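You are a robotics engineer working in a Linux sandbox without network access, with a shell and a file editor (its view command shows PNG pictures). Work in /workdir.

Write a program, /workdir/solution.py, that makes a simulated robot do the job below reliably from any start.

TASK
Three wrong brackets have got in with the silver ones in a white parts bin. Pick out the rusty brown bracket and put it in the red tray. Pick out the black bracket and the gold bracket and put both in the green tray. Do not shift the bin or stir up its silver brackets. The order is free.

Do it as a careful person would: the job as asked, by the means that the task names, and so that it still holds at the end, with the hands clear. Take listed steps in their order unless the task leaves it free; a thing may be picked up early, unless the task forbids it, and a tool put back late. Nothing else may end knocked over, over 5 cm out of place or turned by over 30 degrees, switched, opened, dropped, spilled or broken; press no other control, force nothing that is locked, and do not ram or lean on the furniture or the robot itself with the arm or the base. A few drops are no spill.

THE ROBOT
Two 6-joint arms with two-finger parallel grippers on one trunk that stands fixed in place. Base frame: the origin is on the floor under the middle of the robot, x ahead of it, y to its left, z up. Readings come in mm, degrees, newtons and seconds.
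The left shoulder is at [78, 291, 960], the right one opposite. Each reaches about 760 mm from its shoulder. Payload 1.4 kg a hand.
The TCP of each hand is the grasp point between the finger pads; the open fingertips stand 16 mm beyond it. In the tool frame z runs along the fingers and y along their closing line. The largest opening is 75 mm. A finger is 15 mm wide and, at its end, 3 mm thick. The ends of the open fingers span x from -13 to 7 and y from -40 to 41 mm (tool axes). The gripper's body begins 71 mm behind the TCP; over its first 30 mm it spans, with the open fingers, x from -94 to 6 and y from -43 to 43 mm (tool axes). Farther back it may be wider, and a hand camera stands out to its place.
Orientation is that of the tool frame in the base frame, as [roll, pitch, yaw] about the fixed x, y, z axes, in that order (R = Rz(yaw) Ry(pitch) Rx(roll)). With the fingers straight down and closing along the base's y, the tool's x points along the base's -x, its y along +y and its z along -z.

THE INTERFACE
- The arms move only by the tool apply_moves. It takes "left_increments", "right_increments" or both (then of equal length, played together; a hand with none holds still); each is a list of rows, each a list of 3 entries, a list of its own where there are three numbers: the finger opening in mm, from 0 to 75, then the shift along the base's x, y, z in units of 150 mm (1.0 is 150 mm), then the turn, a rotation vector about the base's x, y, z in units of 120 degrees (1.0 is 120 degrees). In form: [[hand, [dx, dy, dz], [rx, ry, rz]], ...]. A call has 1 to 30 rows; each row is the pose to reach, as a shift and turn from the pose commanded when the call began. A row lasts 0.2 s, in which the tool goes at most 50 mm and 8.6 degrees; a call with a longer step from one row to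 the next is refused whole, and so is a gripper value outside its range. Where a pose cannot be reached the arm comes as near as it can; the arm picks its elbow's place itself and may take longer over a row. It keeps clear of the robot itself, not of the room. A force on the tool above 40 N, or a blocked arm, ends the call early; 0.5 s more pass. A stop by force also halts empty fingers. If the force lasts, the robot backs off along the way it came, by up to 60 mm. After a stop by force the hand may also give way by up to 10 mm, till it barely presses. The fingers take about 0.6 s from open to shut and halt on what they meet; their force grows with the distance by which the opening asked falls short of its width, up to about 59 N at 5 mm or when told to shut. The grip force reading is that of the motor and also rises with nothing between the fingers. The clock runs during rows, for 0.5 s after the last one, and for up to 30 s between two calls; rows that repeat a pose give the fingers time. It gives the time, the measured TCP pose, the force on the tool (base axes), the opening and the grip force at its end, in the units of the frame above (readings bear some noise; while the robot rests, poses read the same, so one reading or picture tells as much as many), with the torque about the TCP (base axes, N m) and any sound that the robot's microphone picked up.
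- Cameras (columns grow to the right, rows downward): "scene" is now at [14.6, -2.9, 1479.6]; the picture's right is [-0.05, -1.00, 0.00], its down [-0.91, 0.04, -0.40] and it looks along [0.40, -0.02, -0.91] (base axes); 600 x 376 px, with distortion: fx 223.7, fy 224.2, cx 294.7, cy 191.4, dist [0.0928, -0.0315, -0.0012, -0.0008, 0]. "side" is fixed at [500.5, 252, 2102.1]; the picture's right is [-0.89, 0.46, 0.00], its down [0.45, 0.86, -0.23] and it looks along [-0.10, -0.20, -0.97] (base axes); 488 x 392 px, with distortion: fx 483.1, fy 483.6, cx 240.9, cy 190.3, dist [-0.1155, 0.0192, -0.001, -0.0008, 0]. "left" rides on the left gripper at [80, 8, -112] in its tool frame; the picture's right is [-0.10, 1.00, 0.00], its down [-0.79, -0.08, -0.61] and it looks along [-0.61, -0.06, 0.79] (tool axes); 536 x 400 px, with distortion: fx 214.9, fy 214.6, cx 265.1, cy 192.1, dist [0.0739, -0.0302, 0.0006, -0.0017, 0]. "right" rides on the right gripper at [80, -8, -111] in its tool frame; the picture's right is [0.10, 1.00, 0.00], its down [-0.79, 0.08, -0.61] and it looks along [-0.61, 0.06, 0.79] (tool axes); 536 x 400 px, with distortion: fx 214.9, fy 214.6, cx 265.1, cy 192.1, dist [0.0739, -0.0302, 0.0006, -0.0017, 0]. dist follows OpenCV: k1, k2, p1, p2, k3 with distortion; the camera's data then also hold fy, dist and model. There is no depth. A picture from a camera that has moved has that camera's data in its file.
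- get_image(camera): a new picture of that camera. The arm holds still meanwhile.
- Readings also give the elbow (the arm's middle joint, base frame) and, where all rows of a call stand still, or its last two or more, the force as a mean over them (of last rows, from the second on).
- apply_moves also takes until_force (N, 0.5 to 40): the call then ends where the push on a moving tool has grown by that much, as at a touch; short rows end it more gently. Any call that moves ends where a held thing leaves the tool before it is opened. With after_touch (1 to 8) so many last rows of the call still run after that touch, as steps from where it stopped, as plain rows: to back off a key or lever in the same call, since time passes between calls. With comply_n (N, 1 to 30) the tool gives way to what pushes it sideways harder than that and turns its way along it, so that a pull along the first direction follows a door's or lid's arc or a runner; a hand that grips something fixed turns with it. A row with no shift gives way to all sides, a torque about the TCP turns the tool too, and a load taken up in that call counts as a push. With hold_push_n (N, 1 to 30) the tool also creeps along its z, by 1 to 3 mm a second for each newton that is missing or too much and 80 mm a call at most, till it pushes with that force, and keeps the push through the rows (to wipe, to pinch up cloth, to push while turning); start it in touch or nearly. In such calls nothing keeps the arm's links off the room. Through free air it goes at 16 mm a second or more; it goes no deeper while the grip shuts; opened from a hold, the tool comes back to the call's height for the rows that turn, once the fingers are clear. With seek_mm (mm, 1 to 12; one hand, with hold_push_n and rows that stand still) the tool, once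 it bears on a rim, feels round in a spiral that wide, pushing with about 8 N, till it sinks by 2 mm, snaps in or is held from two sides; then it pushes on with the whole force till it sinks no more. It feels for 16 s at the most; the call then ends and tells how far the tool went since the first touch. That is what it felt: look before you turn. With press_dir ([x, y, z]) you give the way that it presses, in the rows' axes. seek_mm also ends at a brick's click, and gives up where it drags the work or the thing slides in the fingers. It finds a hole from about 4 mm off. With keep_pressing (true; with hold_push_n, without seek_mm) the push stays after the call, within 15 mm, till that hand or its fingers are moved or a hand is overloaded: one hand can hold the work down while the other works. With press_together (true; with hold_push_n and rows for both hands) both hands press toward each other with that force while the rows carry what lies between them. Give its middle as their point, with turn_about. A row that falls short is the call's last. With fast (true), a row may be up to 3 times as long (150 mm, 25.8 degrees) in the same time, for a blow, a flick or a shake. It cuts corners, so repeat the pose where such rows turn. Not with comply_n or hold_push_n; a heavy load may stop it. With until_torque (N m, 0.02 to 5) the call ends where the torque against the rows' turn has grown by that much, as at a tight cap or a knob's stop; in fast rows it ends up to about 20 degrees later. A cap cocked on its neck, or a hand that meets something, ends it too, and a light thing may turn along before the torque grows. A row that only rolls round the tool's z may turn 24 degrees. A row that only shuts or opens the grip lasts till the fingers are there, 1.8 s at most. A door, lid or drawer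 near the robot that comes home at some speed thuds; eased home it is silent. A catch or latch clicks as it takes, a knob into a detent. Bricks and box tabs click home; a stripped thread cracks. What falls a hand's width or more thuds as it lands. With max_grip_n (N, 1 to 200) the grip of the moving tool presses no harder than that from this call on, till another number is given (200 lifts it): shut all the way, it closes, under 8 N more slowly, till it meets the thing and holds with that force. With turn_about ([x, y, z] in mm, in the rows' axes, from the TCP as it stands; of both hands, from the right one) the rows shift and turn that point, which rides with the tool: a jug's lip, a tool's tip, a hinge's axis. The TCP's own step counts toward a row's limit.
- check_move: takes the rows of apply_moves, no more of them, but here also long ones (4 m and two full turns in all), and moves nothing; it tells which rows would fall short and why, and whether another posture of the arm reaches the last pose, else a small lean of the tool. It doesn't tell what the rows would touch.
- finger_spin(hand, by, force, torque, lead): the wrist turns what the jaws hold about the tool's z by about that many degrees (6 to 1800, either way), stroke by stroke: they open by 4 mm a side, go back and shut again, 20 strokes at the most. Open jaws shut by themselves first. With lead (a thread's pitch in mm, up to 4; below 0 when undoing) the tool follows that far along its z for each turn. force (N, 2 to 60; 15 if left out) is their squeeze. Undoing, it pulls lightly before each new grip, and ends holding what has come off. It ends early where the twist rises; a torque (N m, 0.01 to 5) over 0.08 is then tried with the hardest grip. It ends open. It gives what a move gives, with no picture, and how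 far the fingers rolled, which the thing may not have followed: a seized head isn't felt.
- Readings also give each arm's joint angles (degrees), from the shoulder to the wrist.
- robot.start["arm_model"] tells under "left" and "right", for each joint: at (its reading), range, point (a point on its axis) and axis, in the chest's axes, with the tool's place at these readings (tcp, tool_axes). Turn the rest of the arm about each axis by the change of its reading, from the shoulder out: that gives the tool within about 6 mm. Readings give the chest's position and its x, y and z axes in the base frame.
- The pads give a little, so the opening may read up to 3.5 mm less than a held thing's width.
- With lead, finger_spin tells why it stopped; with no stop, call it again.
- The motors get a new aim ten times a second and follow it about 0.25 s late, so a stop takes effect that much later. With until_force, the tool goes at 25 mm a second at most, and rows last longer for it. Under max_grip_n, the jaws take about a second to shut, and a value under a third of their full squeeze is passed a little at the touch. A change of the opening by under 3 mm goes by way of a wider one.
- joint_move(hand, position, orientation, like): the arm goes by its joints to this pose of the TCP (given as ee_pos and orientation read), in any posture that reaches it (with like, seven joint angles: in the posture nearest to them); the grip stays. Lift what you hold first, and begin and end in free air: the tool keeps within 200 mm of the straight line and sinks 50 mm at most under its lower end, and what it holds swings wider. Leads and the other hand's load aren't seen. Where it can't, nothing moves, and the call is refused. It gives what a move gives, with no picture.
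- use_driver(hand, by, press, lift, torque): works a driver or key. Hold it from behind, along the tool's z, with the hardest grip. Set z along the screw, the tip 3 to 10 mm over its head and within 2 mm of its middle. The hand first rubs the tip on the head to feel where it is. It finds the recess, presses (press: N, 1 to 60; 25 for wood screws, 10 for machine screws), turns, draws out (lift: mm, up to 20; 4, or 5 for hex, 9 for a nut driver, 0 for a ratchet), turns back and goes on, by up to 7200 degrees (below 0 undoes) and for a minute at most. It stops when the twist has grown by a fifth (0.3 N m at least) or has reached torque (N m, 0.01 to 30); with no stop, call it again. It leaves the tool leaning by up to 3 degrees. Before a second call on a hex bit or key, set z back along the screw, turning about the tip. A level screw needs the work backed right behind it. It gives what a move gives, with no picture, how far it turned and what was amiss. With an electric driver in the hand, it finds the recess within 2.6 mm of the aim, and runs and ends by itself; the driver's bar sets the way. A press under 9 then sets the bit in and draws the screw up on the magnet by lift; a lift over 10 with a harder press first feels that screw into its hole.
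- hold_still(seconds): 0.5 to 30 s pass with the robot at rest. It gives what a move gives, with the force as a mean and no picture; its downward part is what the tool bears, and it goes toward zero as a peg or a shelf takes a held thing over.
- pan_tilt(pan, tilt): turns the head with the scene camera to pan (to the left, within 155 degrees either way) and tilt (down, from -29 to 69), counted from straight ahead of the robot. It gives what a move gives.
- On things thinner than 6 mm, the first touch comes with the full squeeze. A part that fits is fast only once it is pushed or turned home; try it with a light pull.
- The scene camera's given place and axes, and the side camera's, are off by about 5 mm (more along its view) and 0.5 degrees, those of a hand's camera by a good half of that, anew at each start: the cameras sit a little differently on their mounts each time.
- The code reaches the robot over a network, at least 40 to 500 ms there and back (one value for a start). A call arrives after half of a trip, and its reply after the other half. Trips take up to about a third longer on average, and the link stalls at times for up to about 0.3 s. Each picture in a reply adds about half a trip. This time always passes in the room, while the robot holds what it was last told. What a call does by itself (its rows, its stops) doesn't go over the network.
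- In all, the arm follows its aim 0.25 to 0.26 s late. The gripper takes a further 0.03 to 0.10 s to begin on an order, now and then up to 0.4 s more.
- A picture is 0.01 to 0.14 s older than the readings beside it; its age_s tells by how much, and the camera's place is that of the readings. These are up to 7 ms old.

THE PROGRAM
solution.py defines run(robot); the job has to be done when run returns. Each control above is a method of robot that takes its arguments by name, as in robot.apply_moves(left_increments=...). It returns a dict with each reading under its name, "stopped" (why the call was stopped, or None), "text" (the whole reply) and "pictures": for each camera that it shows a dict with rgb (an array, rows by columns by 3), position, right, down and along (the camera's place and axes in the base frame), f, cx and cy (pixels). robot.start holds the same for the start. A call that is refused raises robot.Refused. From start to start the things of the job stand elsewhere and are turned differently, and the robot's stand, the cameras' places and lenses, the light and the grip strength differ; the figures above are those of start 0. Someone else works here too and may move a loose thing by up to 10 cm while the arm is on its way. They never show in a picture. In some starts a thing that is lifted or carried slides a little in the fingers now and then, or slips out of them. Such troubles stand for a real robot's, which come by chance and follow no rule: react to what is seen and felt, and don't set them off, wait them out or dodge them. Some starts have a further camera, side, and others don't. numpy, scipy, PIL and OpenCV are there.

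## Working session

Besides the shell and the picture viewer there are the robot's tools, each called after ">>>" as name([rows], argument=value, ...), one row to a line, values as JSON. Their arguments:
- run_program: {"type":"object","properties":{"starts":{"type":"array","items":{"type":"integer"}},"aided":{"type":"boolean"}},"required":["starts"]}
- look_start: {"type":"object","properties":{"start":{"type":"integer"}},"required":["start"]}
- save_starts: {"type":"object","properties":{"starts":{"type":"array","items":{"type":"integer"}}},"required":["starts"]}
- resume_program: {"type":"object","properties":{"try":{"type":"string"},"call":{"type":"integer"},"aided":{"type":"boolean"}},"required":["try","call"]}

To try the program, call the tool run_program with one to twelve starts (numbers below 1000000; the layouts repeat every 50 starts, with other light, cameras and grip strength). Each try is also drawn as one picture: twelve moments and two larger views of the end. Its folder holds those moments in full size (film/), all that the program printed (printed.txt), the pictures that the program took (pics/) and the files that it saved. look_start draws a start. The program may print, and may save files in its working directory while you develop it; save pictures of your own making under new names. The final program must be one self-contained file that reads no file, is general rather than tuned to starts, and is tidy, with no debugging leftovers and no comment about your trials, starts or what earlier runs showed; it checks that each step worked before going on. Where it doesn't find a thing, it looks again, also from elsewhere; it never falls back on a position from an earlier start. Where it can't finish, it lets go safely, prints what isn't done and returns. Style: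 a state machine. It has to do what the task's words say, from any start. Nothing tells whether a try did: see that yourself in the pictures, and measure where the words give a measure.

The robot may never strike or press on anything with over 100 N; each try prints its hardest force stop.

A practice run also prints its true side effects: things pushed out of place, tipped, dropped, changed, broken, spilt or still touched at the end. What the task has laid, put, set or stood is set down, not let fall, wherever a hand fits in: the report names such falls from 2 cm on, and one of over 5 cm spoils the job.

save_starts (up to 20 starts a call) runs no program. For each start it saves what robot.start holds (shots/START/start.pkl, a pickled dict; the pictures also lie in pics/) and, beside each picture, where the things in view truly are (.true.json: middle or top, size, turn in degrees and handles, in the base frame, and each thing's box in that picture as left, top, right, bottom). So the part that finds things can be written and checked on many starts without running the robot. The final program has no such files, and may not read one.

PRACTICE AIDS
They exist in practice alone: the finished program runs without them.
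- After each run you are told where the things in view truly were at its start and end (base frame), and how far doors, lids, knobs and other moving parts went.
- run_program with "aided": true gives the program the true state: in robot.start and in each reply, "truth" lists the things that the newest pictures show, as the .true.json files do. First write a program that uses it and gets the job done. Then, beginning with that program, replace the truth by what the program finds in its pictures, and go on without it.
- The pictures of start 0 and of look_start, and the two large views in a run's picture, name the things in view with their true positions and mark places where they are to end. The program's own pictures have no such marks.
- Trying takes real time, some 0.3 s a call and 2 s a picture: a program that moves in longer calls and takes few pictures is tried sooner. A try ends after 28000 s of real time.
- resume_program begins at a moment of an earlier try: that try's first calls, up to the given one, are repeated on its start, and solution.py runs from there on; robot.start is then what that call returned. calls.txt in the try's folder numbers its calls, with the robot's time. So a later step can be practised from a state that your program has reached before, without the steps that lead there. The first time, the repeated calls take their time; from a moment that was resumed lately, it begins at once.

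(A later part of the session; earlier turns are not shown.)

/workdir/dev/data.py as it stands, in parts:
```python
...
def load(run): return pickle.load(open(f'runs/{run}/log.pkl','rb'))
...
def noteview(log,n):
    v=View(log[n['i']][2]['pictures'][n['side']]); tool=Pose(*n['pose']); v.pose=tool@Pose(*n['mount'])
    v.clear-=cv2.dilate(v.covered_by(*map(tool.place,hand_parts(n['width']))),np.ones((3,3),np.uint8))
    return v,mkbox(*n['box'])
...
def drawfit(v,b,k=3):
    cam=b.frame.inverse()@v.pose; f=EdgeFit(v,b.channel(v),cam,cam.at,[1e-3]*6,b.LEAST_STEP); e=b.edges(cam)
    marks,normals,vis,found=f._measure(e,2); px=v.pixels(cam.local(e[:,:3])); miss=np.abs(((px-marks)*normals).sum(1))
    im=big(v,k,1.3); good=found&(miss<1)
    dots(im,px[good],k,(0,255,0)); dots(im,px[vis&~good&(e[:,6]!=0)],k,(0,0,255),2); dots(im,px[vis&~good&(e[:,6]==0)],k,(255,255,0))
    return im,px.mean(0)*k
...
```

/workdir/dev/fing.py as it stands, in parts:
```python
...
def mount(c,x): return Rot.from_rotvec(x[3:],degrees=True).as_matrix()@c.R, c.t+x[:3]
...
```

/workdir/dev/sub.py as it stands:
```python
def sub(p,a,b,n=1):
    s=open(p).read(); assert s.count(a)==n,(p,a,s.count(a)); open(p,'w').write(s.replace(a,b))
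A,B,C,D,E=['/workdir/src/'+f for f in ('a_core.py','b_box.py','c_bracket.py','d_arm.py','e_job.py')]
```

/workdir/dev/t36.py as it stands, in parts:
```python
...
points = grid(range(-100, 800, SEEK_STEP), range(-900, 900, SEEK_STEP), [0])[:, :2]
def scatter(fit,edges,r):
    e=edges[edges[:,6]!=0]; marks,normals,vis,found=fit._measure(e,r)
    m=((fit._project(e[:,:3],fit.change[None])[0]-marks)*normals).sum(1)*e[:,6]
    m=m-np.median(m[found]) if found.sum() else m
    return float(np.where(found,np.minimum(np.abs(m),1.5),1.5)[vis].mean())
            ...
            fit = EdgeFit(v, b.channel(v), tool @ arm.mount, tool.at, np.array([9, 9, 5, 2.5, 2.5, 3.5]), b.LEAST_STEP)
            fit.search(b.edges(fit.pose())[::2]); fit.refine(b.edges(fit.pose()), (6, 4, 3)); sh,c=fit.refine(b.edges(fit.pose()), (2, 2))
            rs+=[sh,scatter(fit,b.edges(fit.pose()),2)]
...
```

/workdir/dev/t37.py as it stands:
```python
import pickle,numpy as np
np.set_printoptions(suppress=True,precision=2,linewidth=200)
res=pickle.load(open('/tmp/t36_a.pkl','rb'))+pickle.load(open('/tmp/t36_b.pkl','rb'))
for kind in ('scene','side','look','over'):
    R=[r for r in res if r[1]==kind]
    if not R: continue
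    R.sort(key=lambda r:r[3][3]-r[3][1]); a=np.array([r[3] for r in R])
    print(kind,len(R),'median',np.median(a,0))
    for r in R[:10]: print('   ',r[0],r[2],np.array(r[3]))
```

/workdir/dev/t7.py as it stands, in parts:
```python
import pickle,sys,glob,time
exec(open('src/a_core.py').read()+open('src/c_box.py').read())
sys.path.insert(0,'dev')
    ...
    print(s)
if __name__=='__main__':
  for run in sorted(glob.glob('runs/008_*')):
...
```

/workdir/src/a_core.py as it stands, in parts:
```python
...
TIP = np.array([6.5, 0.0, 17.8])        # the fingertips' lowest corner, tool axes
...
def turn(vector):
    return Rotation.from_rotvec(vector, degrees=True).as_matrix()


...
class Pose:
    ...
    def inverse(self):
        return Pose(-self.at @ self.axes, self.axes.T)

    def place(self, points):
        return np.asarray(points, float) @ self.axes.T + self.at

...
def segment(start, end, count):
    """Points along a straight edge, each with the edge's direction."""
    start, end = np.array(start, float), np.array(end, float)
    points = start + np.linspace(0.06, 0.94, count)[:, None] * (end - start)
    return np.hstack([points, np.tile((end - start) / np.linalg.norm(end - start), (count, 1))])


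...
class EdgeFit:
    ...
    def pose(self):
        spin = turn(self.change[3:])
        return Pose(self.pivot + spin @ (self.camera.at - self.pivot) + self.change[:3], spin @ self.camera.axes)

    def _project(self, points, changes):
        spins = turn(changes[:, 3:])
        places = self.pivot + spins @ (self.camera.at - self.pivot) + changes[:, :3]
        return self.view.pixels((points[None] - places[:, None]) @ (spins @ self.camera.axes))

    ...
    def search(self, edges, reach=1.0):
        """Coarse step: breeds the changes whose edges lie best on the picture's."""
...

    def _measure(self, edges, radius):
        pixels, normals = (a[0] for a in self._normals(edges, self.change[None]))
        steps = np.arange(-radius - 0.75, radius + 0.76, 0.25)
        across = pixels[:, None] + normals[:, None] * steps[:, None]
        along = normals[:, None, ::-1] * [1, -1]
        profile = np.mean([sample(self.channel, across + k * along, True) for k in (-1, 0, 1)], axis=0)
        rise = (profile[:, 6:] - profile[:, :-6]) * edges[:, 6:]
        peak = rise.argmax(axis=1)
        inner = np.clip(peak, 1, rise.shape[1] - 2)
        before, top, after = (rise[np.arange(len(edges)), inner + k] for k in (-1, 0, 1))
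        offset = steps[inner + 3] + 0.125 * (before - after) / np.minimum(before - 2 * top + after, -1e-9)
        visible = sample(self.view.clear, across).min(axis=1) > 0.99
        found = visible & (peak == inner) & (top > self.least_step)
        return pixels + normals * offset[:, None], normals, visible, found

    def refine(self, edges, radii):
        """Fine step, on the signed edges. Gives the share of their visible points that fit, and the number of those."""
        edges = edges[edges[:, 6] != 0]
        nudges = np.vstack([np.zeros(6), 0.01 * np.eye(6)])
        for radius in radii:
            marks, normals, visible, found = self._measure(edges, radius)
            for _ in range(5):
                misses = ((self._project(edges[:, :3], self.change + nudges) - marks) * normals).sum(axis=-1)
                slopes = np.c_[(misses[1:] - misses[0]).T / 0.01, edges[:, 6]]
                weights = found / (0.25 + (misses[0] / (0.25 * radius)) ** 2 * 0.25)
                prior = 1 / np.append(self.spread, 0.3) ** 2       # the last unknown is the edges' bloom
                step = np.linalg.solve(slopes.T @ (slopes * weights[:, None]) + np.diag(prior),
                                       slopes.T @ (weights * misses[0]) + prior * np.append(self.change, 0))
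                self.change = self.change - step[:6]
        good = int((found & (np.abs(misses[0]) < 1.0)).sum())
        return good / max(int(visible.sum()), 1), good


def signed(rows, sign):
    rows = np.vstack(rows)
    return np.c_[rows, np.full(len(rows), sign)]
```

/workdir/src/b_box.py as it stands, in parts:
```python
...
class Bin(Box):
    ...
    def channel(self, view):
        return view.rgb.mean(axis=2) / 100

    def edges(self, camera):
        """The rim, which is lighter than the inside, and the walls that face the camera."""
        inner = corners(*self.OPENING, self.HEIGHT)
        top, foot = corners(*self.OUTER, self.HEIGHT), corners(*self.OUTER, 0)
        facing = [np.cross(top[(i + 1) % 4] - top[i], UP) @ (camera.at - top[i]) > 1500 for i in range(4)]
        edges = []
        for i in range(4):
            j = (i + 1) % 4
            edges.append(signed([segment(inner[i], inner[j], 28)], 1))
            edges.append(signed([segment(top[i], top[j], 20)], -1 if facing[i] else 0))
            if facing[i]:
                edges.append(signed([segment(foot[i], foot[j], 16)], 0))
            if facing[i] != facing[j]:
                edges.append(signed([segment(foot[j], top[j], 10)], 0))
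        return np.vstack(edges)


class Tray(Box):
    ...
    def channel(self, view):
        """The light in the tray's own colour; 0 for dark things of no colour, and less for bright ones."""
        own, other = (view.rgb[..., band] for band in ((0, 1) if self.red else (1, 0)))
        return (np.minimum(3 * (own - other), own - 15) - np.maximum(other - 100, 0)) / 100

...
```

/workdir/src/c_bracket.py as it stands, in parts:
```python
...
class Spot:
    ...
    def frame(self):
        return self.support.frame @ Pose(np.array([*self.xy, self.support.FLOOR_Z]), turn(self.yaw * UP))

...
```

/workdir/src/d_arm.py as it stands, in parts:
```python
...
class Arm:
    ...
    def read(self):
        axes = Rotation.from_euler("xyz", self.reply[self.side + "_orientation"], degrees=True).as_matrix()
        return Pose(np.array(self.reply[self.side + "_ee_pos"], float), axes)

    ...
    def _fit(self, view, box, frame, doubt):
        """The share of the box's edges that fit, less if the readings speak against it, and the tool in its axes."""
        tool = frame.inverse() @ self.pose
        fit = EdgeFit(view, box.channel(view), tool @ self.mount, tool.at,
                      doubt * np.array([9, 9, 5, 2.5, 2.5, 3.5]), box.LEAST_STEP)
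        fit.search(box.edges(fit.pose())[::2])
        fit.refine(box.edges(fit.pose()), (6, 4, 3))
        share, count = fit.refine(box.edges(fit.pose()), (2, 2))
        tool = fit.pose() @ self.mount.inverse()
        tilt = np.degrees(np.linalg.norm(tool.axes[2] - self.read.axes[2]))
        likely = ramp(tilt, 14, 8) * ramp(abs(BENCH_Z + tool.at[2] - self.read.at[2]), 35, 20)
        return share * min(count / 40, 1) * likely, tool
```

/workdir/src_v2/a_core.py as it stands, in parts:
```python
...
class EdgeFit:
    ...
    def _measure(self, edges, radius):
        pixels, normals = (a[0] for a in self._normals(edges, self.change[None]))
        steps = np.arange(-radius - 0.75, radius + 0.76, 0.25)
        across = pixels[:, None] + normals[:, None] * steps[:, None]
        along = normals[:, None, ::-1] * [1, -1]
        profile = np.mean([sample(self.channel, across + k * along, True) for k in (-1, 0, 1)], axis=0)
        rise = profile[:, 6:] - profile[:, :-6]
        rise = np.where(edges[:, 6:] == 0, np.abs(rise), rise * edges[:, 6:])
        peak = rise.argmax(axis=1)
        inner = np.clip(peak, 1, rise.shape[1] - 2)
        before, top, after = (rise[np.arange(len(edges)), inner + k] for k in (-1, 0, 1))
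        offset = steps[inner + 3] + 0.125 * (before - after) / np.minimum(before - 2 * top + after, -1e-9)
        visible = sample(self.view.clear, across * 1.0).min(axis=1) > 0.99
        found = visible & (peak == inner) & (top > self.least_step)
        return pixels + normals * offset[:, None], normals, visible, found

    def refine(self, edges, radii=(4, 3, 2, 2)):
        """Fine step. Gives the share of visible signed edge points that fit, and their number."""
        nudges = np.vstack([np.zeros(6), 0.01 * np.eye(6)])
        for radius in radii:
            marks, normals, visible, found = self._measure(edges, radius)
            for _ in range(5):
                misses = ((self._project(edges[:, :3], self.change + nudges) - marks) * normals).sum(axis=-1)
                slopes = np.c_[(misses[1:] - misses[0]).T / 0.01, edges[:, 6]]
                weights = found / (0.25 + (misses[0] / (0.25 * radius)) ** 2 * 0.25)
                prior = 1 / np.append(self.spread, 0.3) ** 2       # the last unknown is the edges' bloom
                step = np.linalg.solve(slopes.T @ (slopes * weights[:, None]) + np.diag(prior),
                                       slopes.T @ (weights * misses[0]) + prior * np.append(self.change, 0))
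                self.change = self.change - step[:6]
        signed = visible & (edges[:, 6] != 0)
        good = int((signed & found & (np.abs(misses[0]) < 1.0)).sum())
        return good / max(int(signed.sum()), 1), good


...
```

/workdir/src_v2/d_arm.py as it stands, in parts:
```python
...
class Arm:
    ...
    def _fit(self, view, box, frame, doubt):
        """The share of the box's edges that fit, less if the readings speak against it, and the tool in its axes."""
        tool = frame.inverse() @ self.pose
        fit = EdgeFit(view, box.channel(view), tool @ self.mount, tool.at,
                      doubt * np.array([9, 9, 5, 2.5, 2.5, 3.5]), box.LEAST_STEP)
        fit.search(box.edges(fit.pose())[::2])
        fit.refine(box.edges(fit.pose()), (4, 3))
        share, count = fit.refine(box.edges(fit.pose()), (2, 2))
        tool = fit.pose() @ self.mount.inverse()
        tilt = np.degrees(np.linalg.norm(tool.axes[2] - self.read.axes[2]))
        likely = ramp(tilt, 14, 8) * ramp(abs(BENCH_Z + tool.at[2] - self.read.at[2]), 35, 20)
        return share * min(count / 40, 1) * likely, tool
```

View /workdir/dev/m2.png

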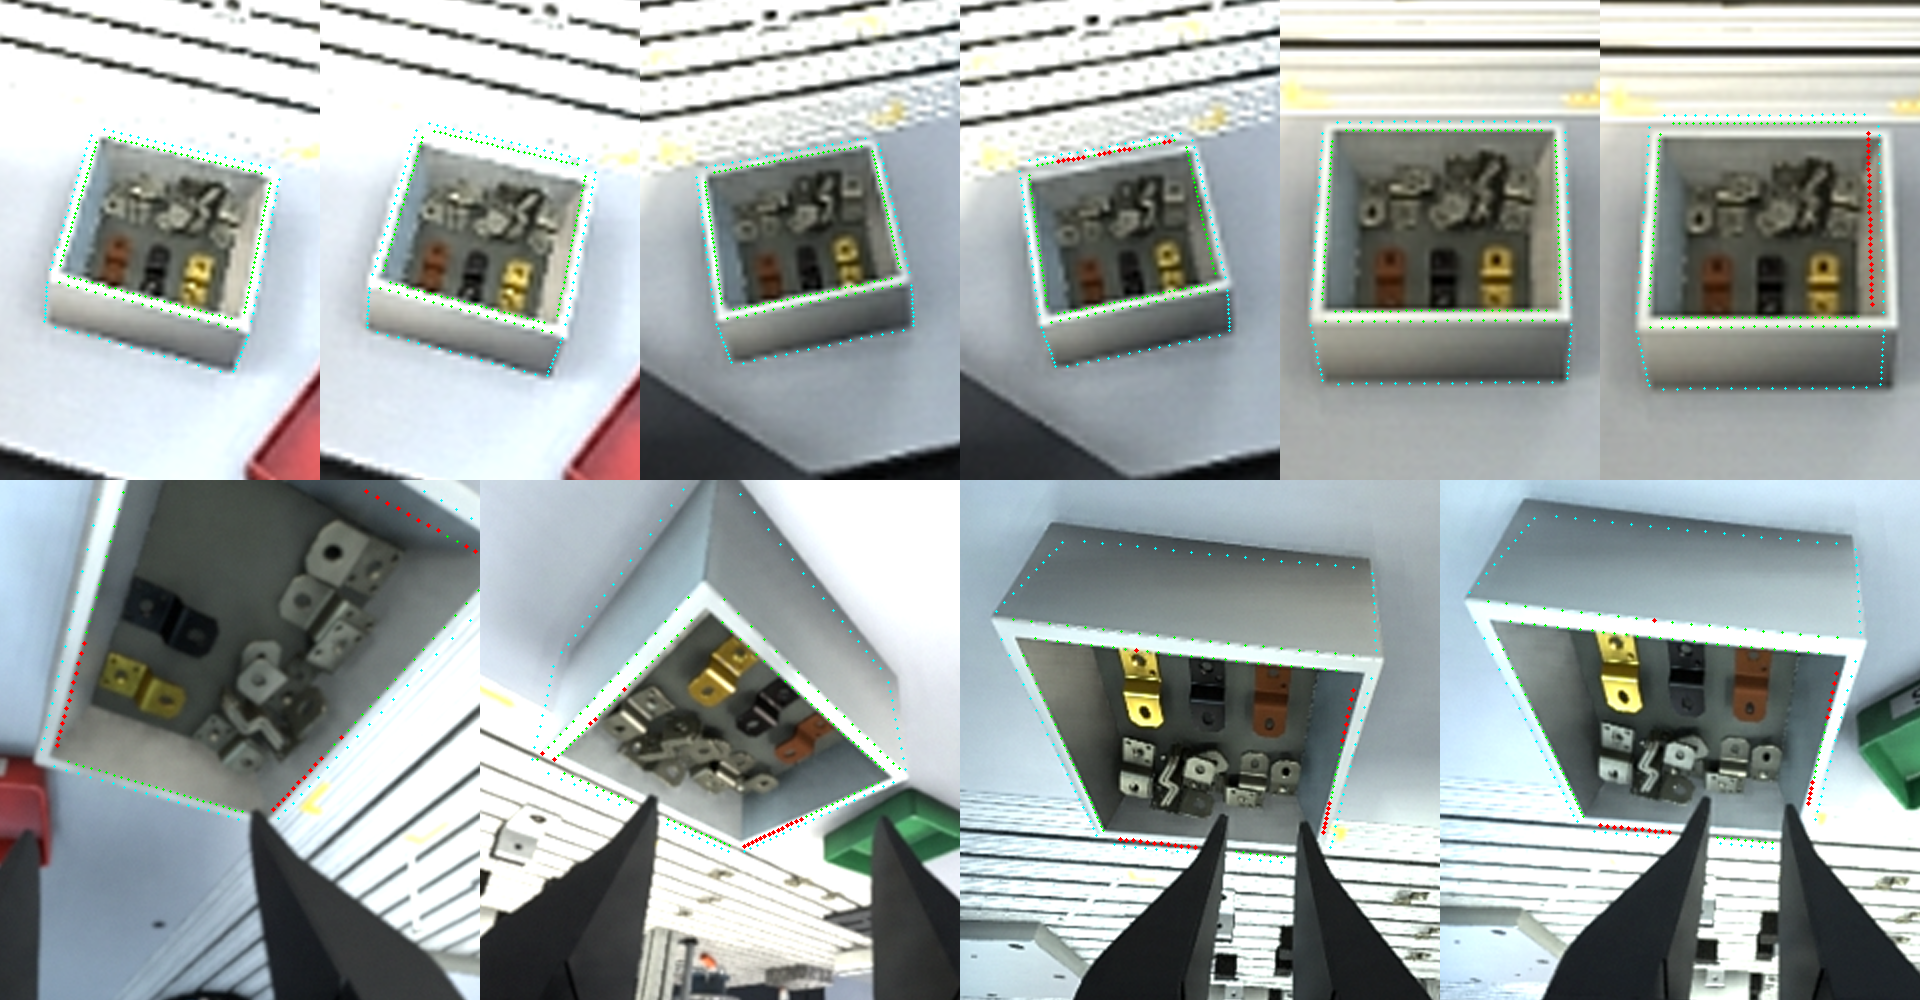

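```bash
cd /workdir && export PYTHONPATH=$PYTHONPATH:dev; python - <<'EOF'
from sub import *
sub(A,'''        rise = (profile[:, 6:] - profile[:, :-6]) * edges[:, 6:]
''','''        rise = profile[:, 6:] - profile[:, :-6]
        rise = np.where(edges[:, 6:] == 0, np.abs(rise), rise * edges[:, 6:])
''')
sub(A,'''        """Fine step, on the signed edges. Gives the share of their visible points that fit, and the number of those."""
        edges = edges[edges[:, 6] != 0]
''','''        """Fine step. Gives the share of visible signed edge points that fit, and their number."""
''')
sub(A,'''        good = int((found & (np.abs(misses[0]) < 1.0)).sum())
        return good / max(int(visible.sum()), 1), good
''','''        signed = visible & (edges[:, 6] != 0)
        good = int((signed & found & (np.abs(misses[0]) < 1.0)).sum())
        return good / max(int(signed.sum()), 1), good
''')
EOF
cat > dev/t32.py <<'EOF'
from data import *
import os,inspect,textwrap
sg=lambda e:e[e[:,6]!=0]
nt=lambda e:e[(e[:,6]!=0)|(e[:,2]<65)]
al=lambda e:e
src=open('src/a_core.py').read(); m=textwrap.dedent(src[src.index('    def _measure'):src.index('    def refine')])
class Near(EdgeFit): pass
d={}; exec(m.replace("peak = rise.argmax(axis=1)","""summit = (rise >= np.roll(rise, 1, axis=1)) & (rise >= np.roll(rise, -1, axis=1)) & (rise > np.maximum(0.3 * rise.max(axis=1, keepdims=True), self.least_step))
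    peak = (summit / (1 + np.abs(steps[3:-3]))).argmax(axis=1)"""),globals(),d); Near._measure=d['_measure']
class Soft(EdgeFit): pass
d={}; exec(m.replace("peak = rise.argmax(axis=1)","""summit = (rise >= np.roll(rise, 1, axis=1)) & (rise >= np.roll(rise, -1, axis=1))
    peak = (summit * rise / (1 + (steps[3:-3] / 2) ** 2)).argmax(axis=1)"""),globals(),d); Soft._measure=d['_measure']
V=[('old',al,al,(4,3),EdgeFit),('sg43',al,sg,(4,3),EdgeFit),('nt43',al,nt,(4,3),EdgeFit),('ntnt43',nt,nt,(4,3),EdgeFit),
   ('nt near',al,nt,(6,4,3),Near),('ntnt near',nt,nt,(6,4,3),Near),('nt soft',al,nt,(6,4,3),Soft),('ntnt soft',nt,nt,(6,4,3),Soft),('ntnt soft864',nt,nt,(8,6,4,3),Soft)]
SP=np.array([9, 9, 5, 2.5, 2.5, 3.5])
if __name__=='__main__':
  res=[]; rng=np.random.default_rng(0)
  for run in sys.argv[2:]:
    log,N,S=load(run)
    for n in N:
        if n['box'][0]!='bin' or not n['ok'] or n['i']>110: continue
        v,b=noteview(log,n); tool=b.frame.inverse()@Pose(*n['pose']); mount=Pose(*n['mount']); ch=b.channel(v)
        high=tool.place(TIP)[2]>95; doubt=1 if high else 0.3
        if not high and rng.random()<0.6: continue
        fit=Soft(v,ch,tool@mount,tool.at,SP*doubt,b.LEAST_STEP); r=fit.refine(nt(b.edges(fit.pose())),(3,2,2))
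        if r[0]<0.85: print('no ref',run,n['i'],r); continue
        tool=fit.pose()@mount.inverse()
        for rep in range(2 if high else 1):
            d=rng.normal(size=6)*SP*doubt*0.9; t0=Pose(tool.at+d[:3],turn(d[3:])@tool.axes); C={}; out=[]
            for name,fs,fr,radii,K in V:
                fit=K(v,ch,t0@mount,t0.at,SP*doubt,b.LEAST_STEP)
                if fs not in C: fit.search(fs(b.edges(fit.pose()))[::2]); C[fs]=fit.change.copy()
                fit.change=C[fs].copy(); fit.refine(fr(b.edges(fit.pose())),radii); r=fit.refine(fr(b.edges(fit.pose())),(2,2))
                out.append((r[0],(fit.pose()@mount.inverse()).place(TIP)-tool.place(TIP)))
            res.append((run,n['i'],high,out))
  pickle.dump(([x[0] for x in V],res),open(f'/tmp/t32_{sys.argv[1]}.pkl','wb'))
EOF
cat > dev/t33.py <<'EOF'
import pickle,numpy as np
np.set_printoptions(suppress=True,precision=2,linewidth=200)
names,res=pickle.load(open('/tmp/t32_a.pkl','rb')); res+=pickle.load(open('/tmp/t32_b.pkl','rb'))[1]
for high in (True,False):
    R=[r for r in res if r[2]==high]
    for k,name in enumerate(names):
        s=np.array([r[3][k][0] for r in R]); d=np.array([r[3][k][1] for r in R]); ok=s>0.85; e=np.abs(d).max(1)
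        print(high,'%-13s'%name,len(s),'fail',(s<0.65).sum(),'weak',(s<0.85).sum(),'silent85',(ok&(e>2.5)).sum(),'silent65',((s>0.65)&(e>2.5)).sum(),'mean %.3f'%s[ok].mean(),'bias',d[ok].mean(0),'sd',d[ok].std(0),'max',np.abs(d[ok]).max(0))
EOF
R=($(ls runs | grep -E '^01[456]' | grep -v 337)); time (python dev/t32.py a ${R[@]:0:16} & python dev/t32.py b ${R[@]:16}; wait); python dev/t33.py
```

```text
no ref 014_start114 55 (0.8275862068965517, 72)
no ref 015_start217 53 (0.7941176470588235, 81)
no ref 015_start229 75 (0.84375, 81)
no ref 016_start305 9 (0.8389261744966443, 125)
True old           514 fail 9 weak 22 silent85 2 silent65 8 mean 0.986 bias [-0.12 -0.05  0.15] sd [0.19 0.17 0.28] max [0.93 1.72 2.63]
True sg43          514 fail 2 weak 3 silent85 0 silent65 1 mean 0.995 bias [ 0.11  0.05 -0.44] sd [0.18 0.23 0.45] max [0.88 1.17 2.  ]
True nt43          514 fail 2 weak 3 silent85 0 silent65 1 mean 0.990 bias [0.01 0.01 0.  ] sd [0.06 0.07 0.08] max [0.53 0.98 0.9 ]
True ntnt43        514 fail 0 weak 0 silent85 1 silent65 1 mean 0.990 bias [ 0.01  0.01 -0.  ] sd [0.07 0.07 0.17] max [0.52 0.94 3.46]
True nt near       514 fail 0 weak 3 silent85 2 silent65 5 mean 0.992 bias [-0.01  0.   -0.01] sd [0.09 0.11 0.32] max [1.08 0.97 4.83]
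True ntnt near     514 fail 0 weak 0 silent85 2 silent65 2 mean 0.992 bias [-0.    0.01 -0.  ] sd [0.12 0.18 0.28] max [1.69 3.67 4.27]
True nt soft       514 fail 0 weak 3 silent85 3 silent65 6 mean 0.992 bias [ 0.   -0.   -0.02] sd [0.07 0.09 0.34] max [0.87 0.97 4.73]
True ntnt soft     514 fail 0 weak 0 silent85 2 silent65 2 mean 0.992 bias [ 0.    0.01 -0.01] sd [0.06 0.11 0.22] max [0.62 2.09 3.45]
True ntnt soft864  514 fail 0 weak 0 silent85 1 silent65 1 mean 0.992 bias [ 0.    0.   -0.01] sd [0.06 0.06 0.17] max [0.84 0.98 3.45]
False old           136 fail 0 weak 6 silent85 0 silent65 0 mean 0.952 bias [-0.09 -0.02  0.13] sd [0.1  0.07 0.21] max [0.74 0.29 2.21]
False sg43          136 fail 0 weak 1 silent85 0 silent65 0 mean 0.971 bias [ 0.57  0.08 -0.38] sd [0.27 0.07 0.16] max [1.53 0.27 0.98]
False nt43          136 fail 0 weak 3 silent85 0 silent65 0 mean 0.953 bias [ 0.02  0.01 -0.  ] sd [0.09 0.05 0.21] max [0.73 0.35 2.22]
False ntnt43        136 fail 0 weak 4 silent85 0 silent65 0 mean 0.954 bias [ 0.02  0.01 -0.  ] sd [0.09 0.05 0.21] max [0.72 0.35 2.21]
False nt near       136 fail 0 weak 0 silent85 0 silent65 0 mean 0.971 bias [-0.04 -0.01  0.04] sd [0.09 0.05 0.2 ] max [0.79 0.34 2.27]
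False ntnt near     136 fail 0 weak 0 silent85 0 silent65 0 mean 0.972 bias [-0.04 -0.01  0.04] sd [0.09 0.05 0.2 ] max [0.79 0.34 2.27]
False nt soft       136 fail 0 weak 1 silent85 0 silent65 0 mean 0.967 bias [-0.01  0.01  0.02] sd [0.08 0.05 0.2 ] max [0.74 0.33 2.21]
False ntnt soft     136 fail 0 weak 1 silent85 0 silent65 0 mean 0.965 bias [-0.01  0.01  0.02] sd [0.08 0.05 0.2 ] max [0.74 0.33 2.2 ]
False ntnt soft864  136 fail 0 weak 1 silent85 0 silent65 0 mean 0.965 bias [-0.01  0.    0.02] sd [0.07 0.04 0.2 ] max [0.74 0.33 2.21]
real	4m5.493s
user	7m42.441s
sys	0m13.844s
```

```bash
cd /workdir && export PYTHONPATH=$PYTHONPATH:dev; python - <<'EOF'
from sub import *
sub(D,"fit.refine(box.edges(fit.pose()), (6, 4, 3))","fit.refine(box.edges(fit.pose()), (4, 3))")
sub(B,'''            edges.append(signed([segment(top[i], top[j], 20)], -1 if facing[i] else 0))
            if facing[i]:
                edges.append(signed([segment(foot[i], foot[j], 16)], 0))
''','''            if facing[i]:
                edges.append(signed([segment(top[i], top[j], 20)], -1))
                edges.append(signed([segment(foot[i], foot[j], 16)], 0))
''')
s=open('dev/t36.py').read()
a=s.index('def scatter'); b=s.index('res=[]')
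s=s[:a]+'''def scatter(fit,e,r):
    marks,normals,vis,found=fit._measure(e,r)
    m=((fit._project(e[:,:3],fit.change[None])[0]-marks)*normals).sum(1); sg=found&(e[:,6]!=0)
    m=m-e[:,6]*np.median((m*e[:,6])[sg]) if sg.sum() else m
    return float(np.where(found,np.minimum(np.abs(m),1.5),1.5)[vis].mean())
'''+s[b:]
s=s.replace("(6, 4, 3)","(4, 3)")
open('dev/t36.py','w').write(s)
EOF
R=($(ls runs | grep -E '^01[456]')); (python dev/t36.py a ${R[@]:0:17} & python dev/t36.py b ${R[@]:17}; wait); python dev/t37.py
```

```text
scene 34 median [1.   0.11 0.64 0.58]
    016_start337 0 [1.   0.22 1.   0.28]
    016_start328 0 [1.   0.18 1.   0.31]
    015_start222 0 [1.   0.19 0.8  0.43]
    014_start104 0 [1.   0.12 0.8  0.42]
    015_start229 0 [1.   0.11 0.86 0.44]
    015_start231 0 [1.   0.13 0.73 0.49]
    016_start332 0 [1.   0.12 0.77 0.5 ]
    015_start220 0 [1.   0.11 0.78 0.51]
    014_start139 0 [1.   0.09 0.68 0.5 ]
    015_start226 0 [1.   0.09 0.79 0.5 ]
side 1 median [0.89 0.23 0.74 0.51]
    016_start328 0 [0.89 0.23 0.74 0.51]
look 164 median [1.   0.21 0.82 0.49 0.  ]
    015_start218 42 [0.61 0.69 0.68 0.63 1.  ]
    014_start103 13 [1.   0.09 1.   0.09 2.  ]
    014_start139 69 [1.   0.09 1.   0.09 2.  ]
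    014_start109 13 [1.   0.09 1.   0.09 2.  ]
    015_start217 46 [1.   0.11 1.   0.11 2.  ]
    014_start114 12 [1.   0.05 1.   0.06 2.  ]
    014_start139 13 [1.   0.08 1.   0.09 2.  ]
    015_start226 12 [0.99 0.25 0.95 0.26 0.  ]
    015_start217 13 [1.   0.04 1.   0.05 2.  ]
    014_start107 13 [1.   0.07 1.   0.07 2.  ]
over 108 median [1.   0.2  0.85 0.45 0.  ]
    015_start218 45 [0.98 0.21 0.94 0.29 0.  ]
    016_start337 61 [0.99 0.18 0.96 0.27 0.  ]
    014_start104 73 [1.   0.17 0.97 0.28 0.  ]
    014_start124 44 [1.   0.22 0.94 0.33 0.  ]
    016_start337 80 [1.   0.19 0.95 0.31 0.  ]
    016_start334 48 [0.98 0.19 0.97 0.3  0.  ]
    015_start226 43 [1.   0.21 0.94 0.32 0.  ]
    014_start104 45 [1.   0.21 0.96 0.32 0.  ]
    014_start103 67 [1.   0.18 0.97 0.3  0.  ]
    014_start114 81 [1.   0.22 0.96 0.34 0.  ]
```

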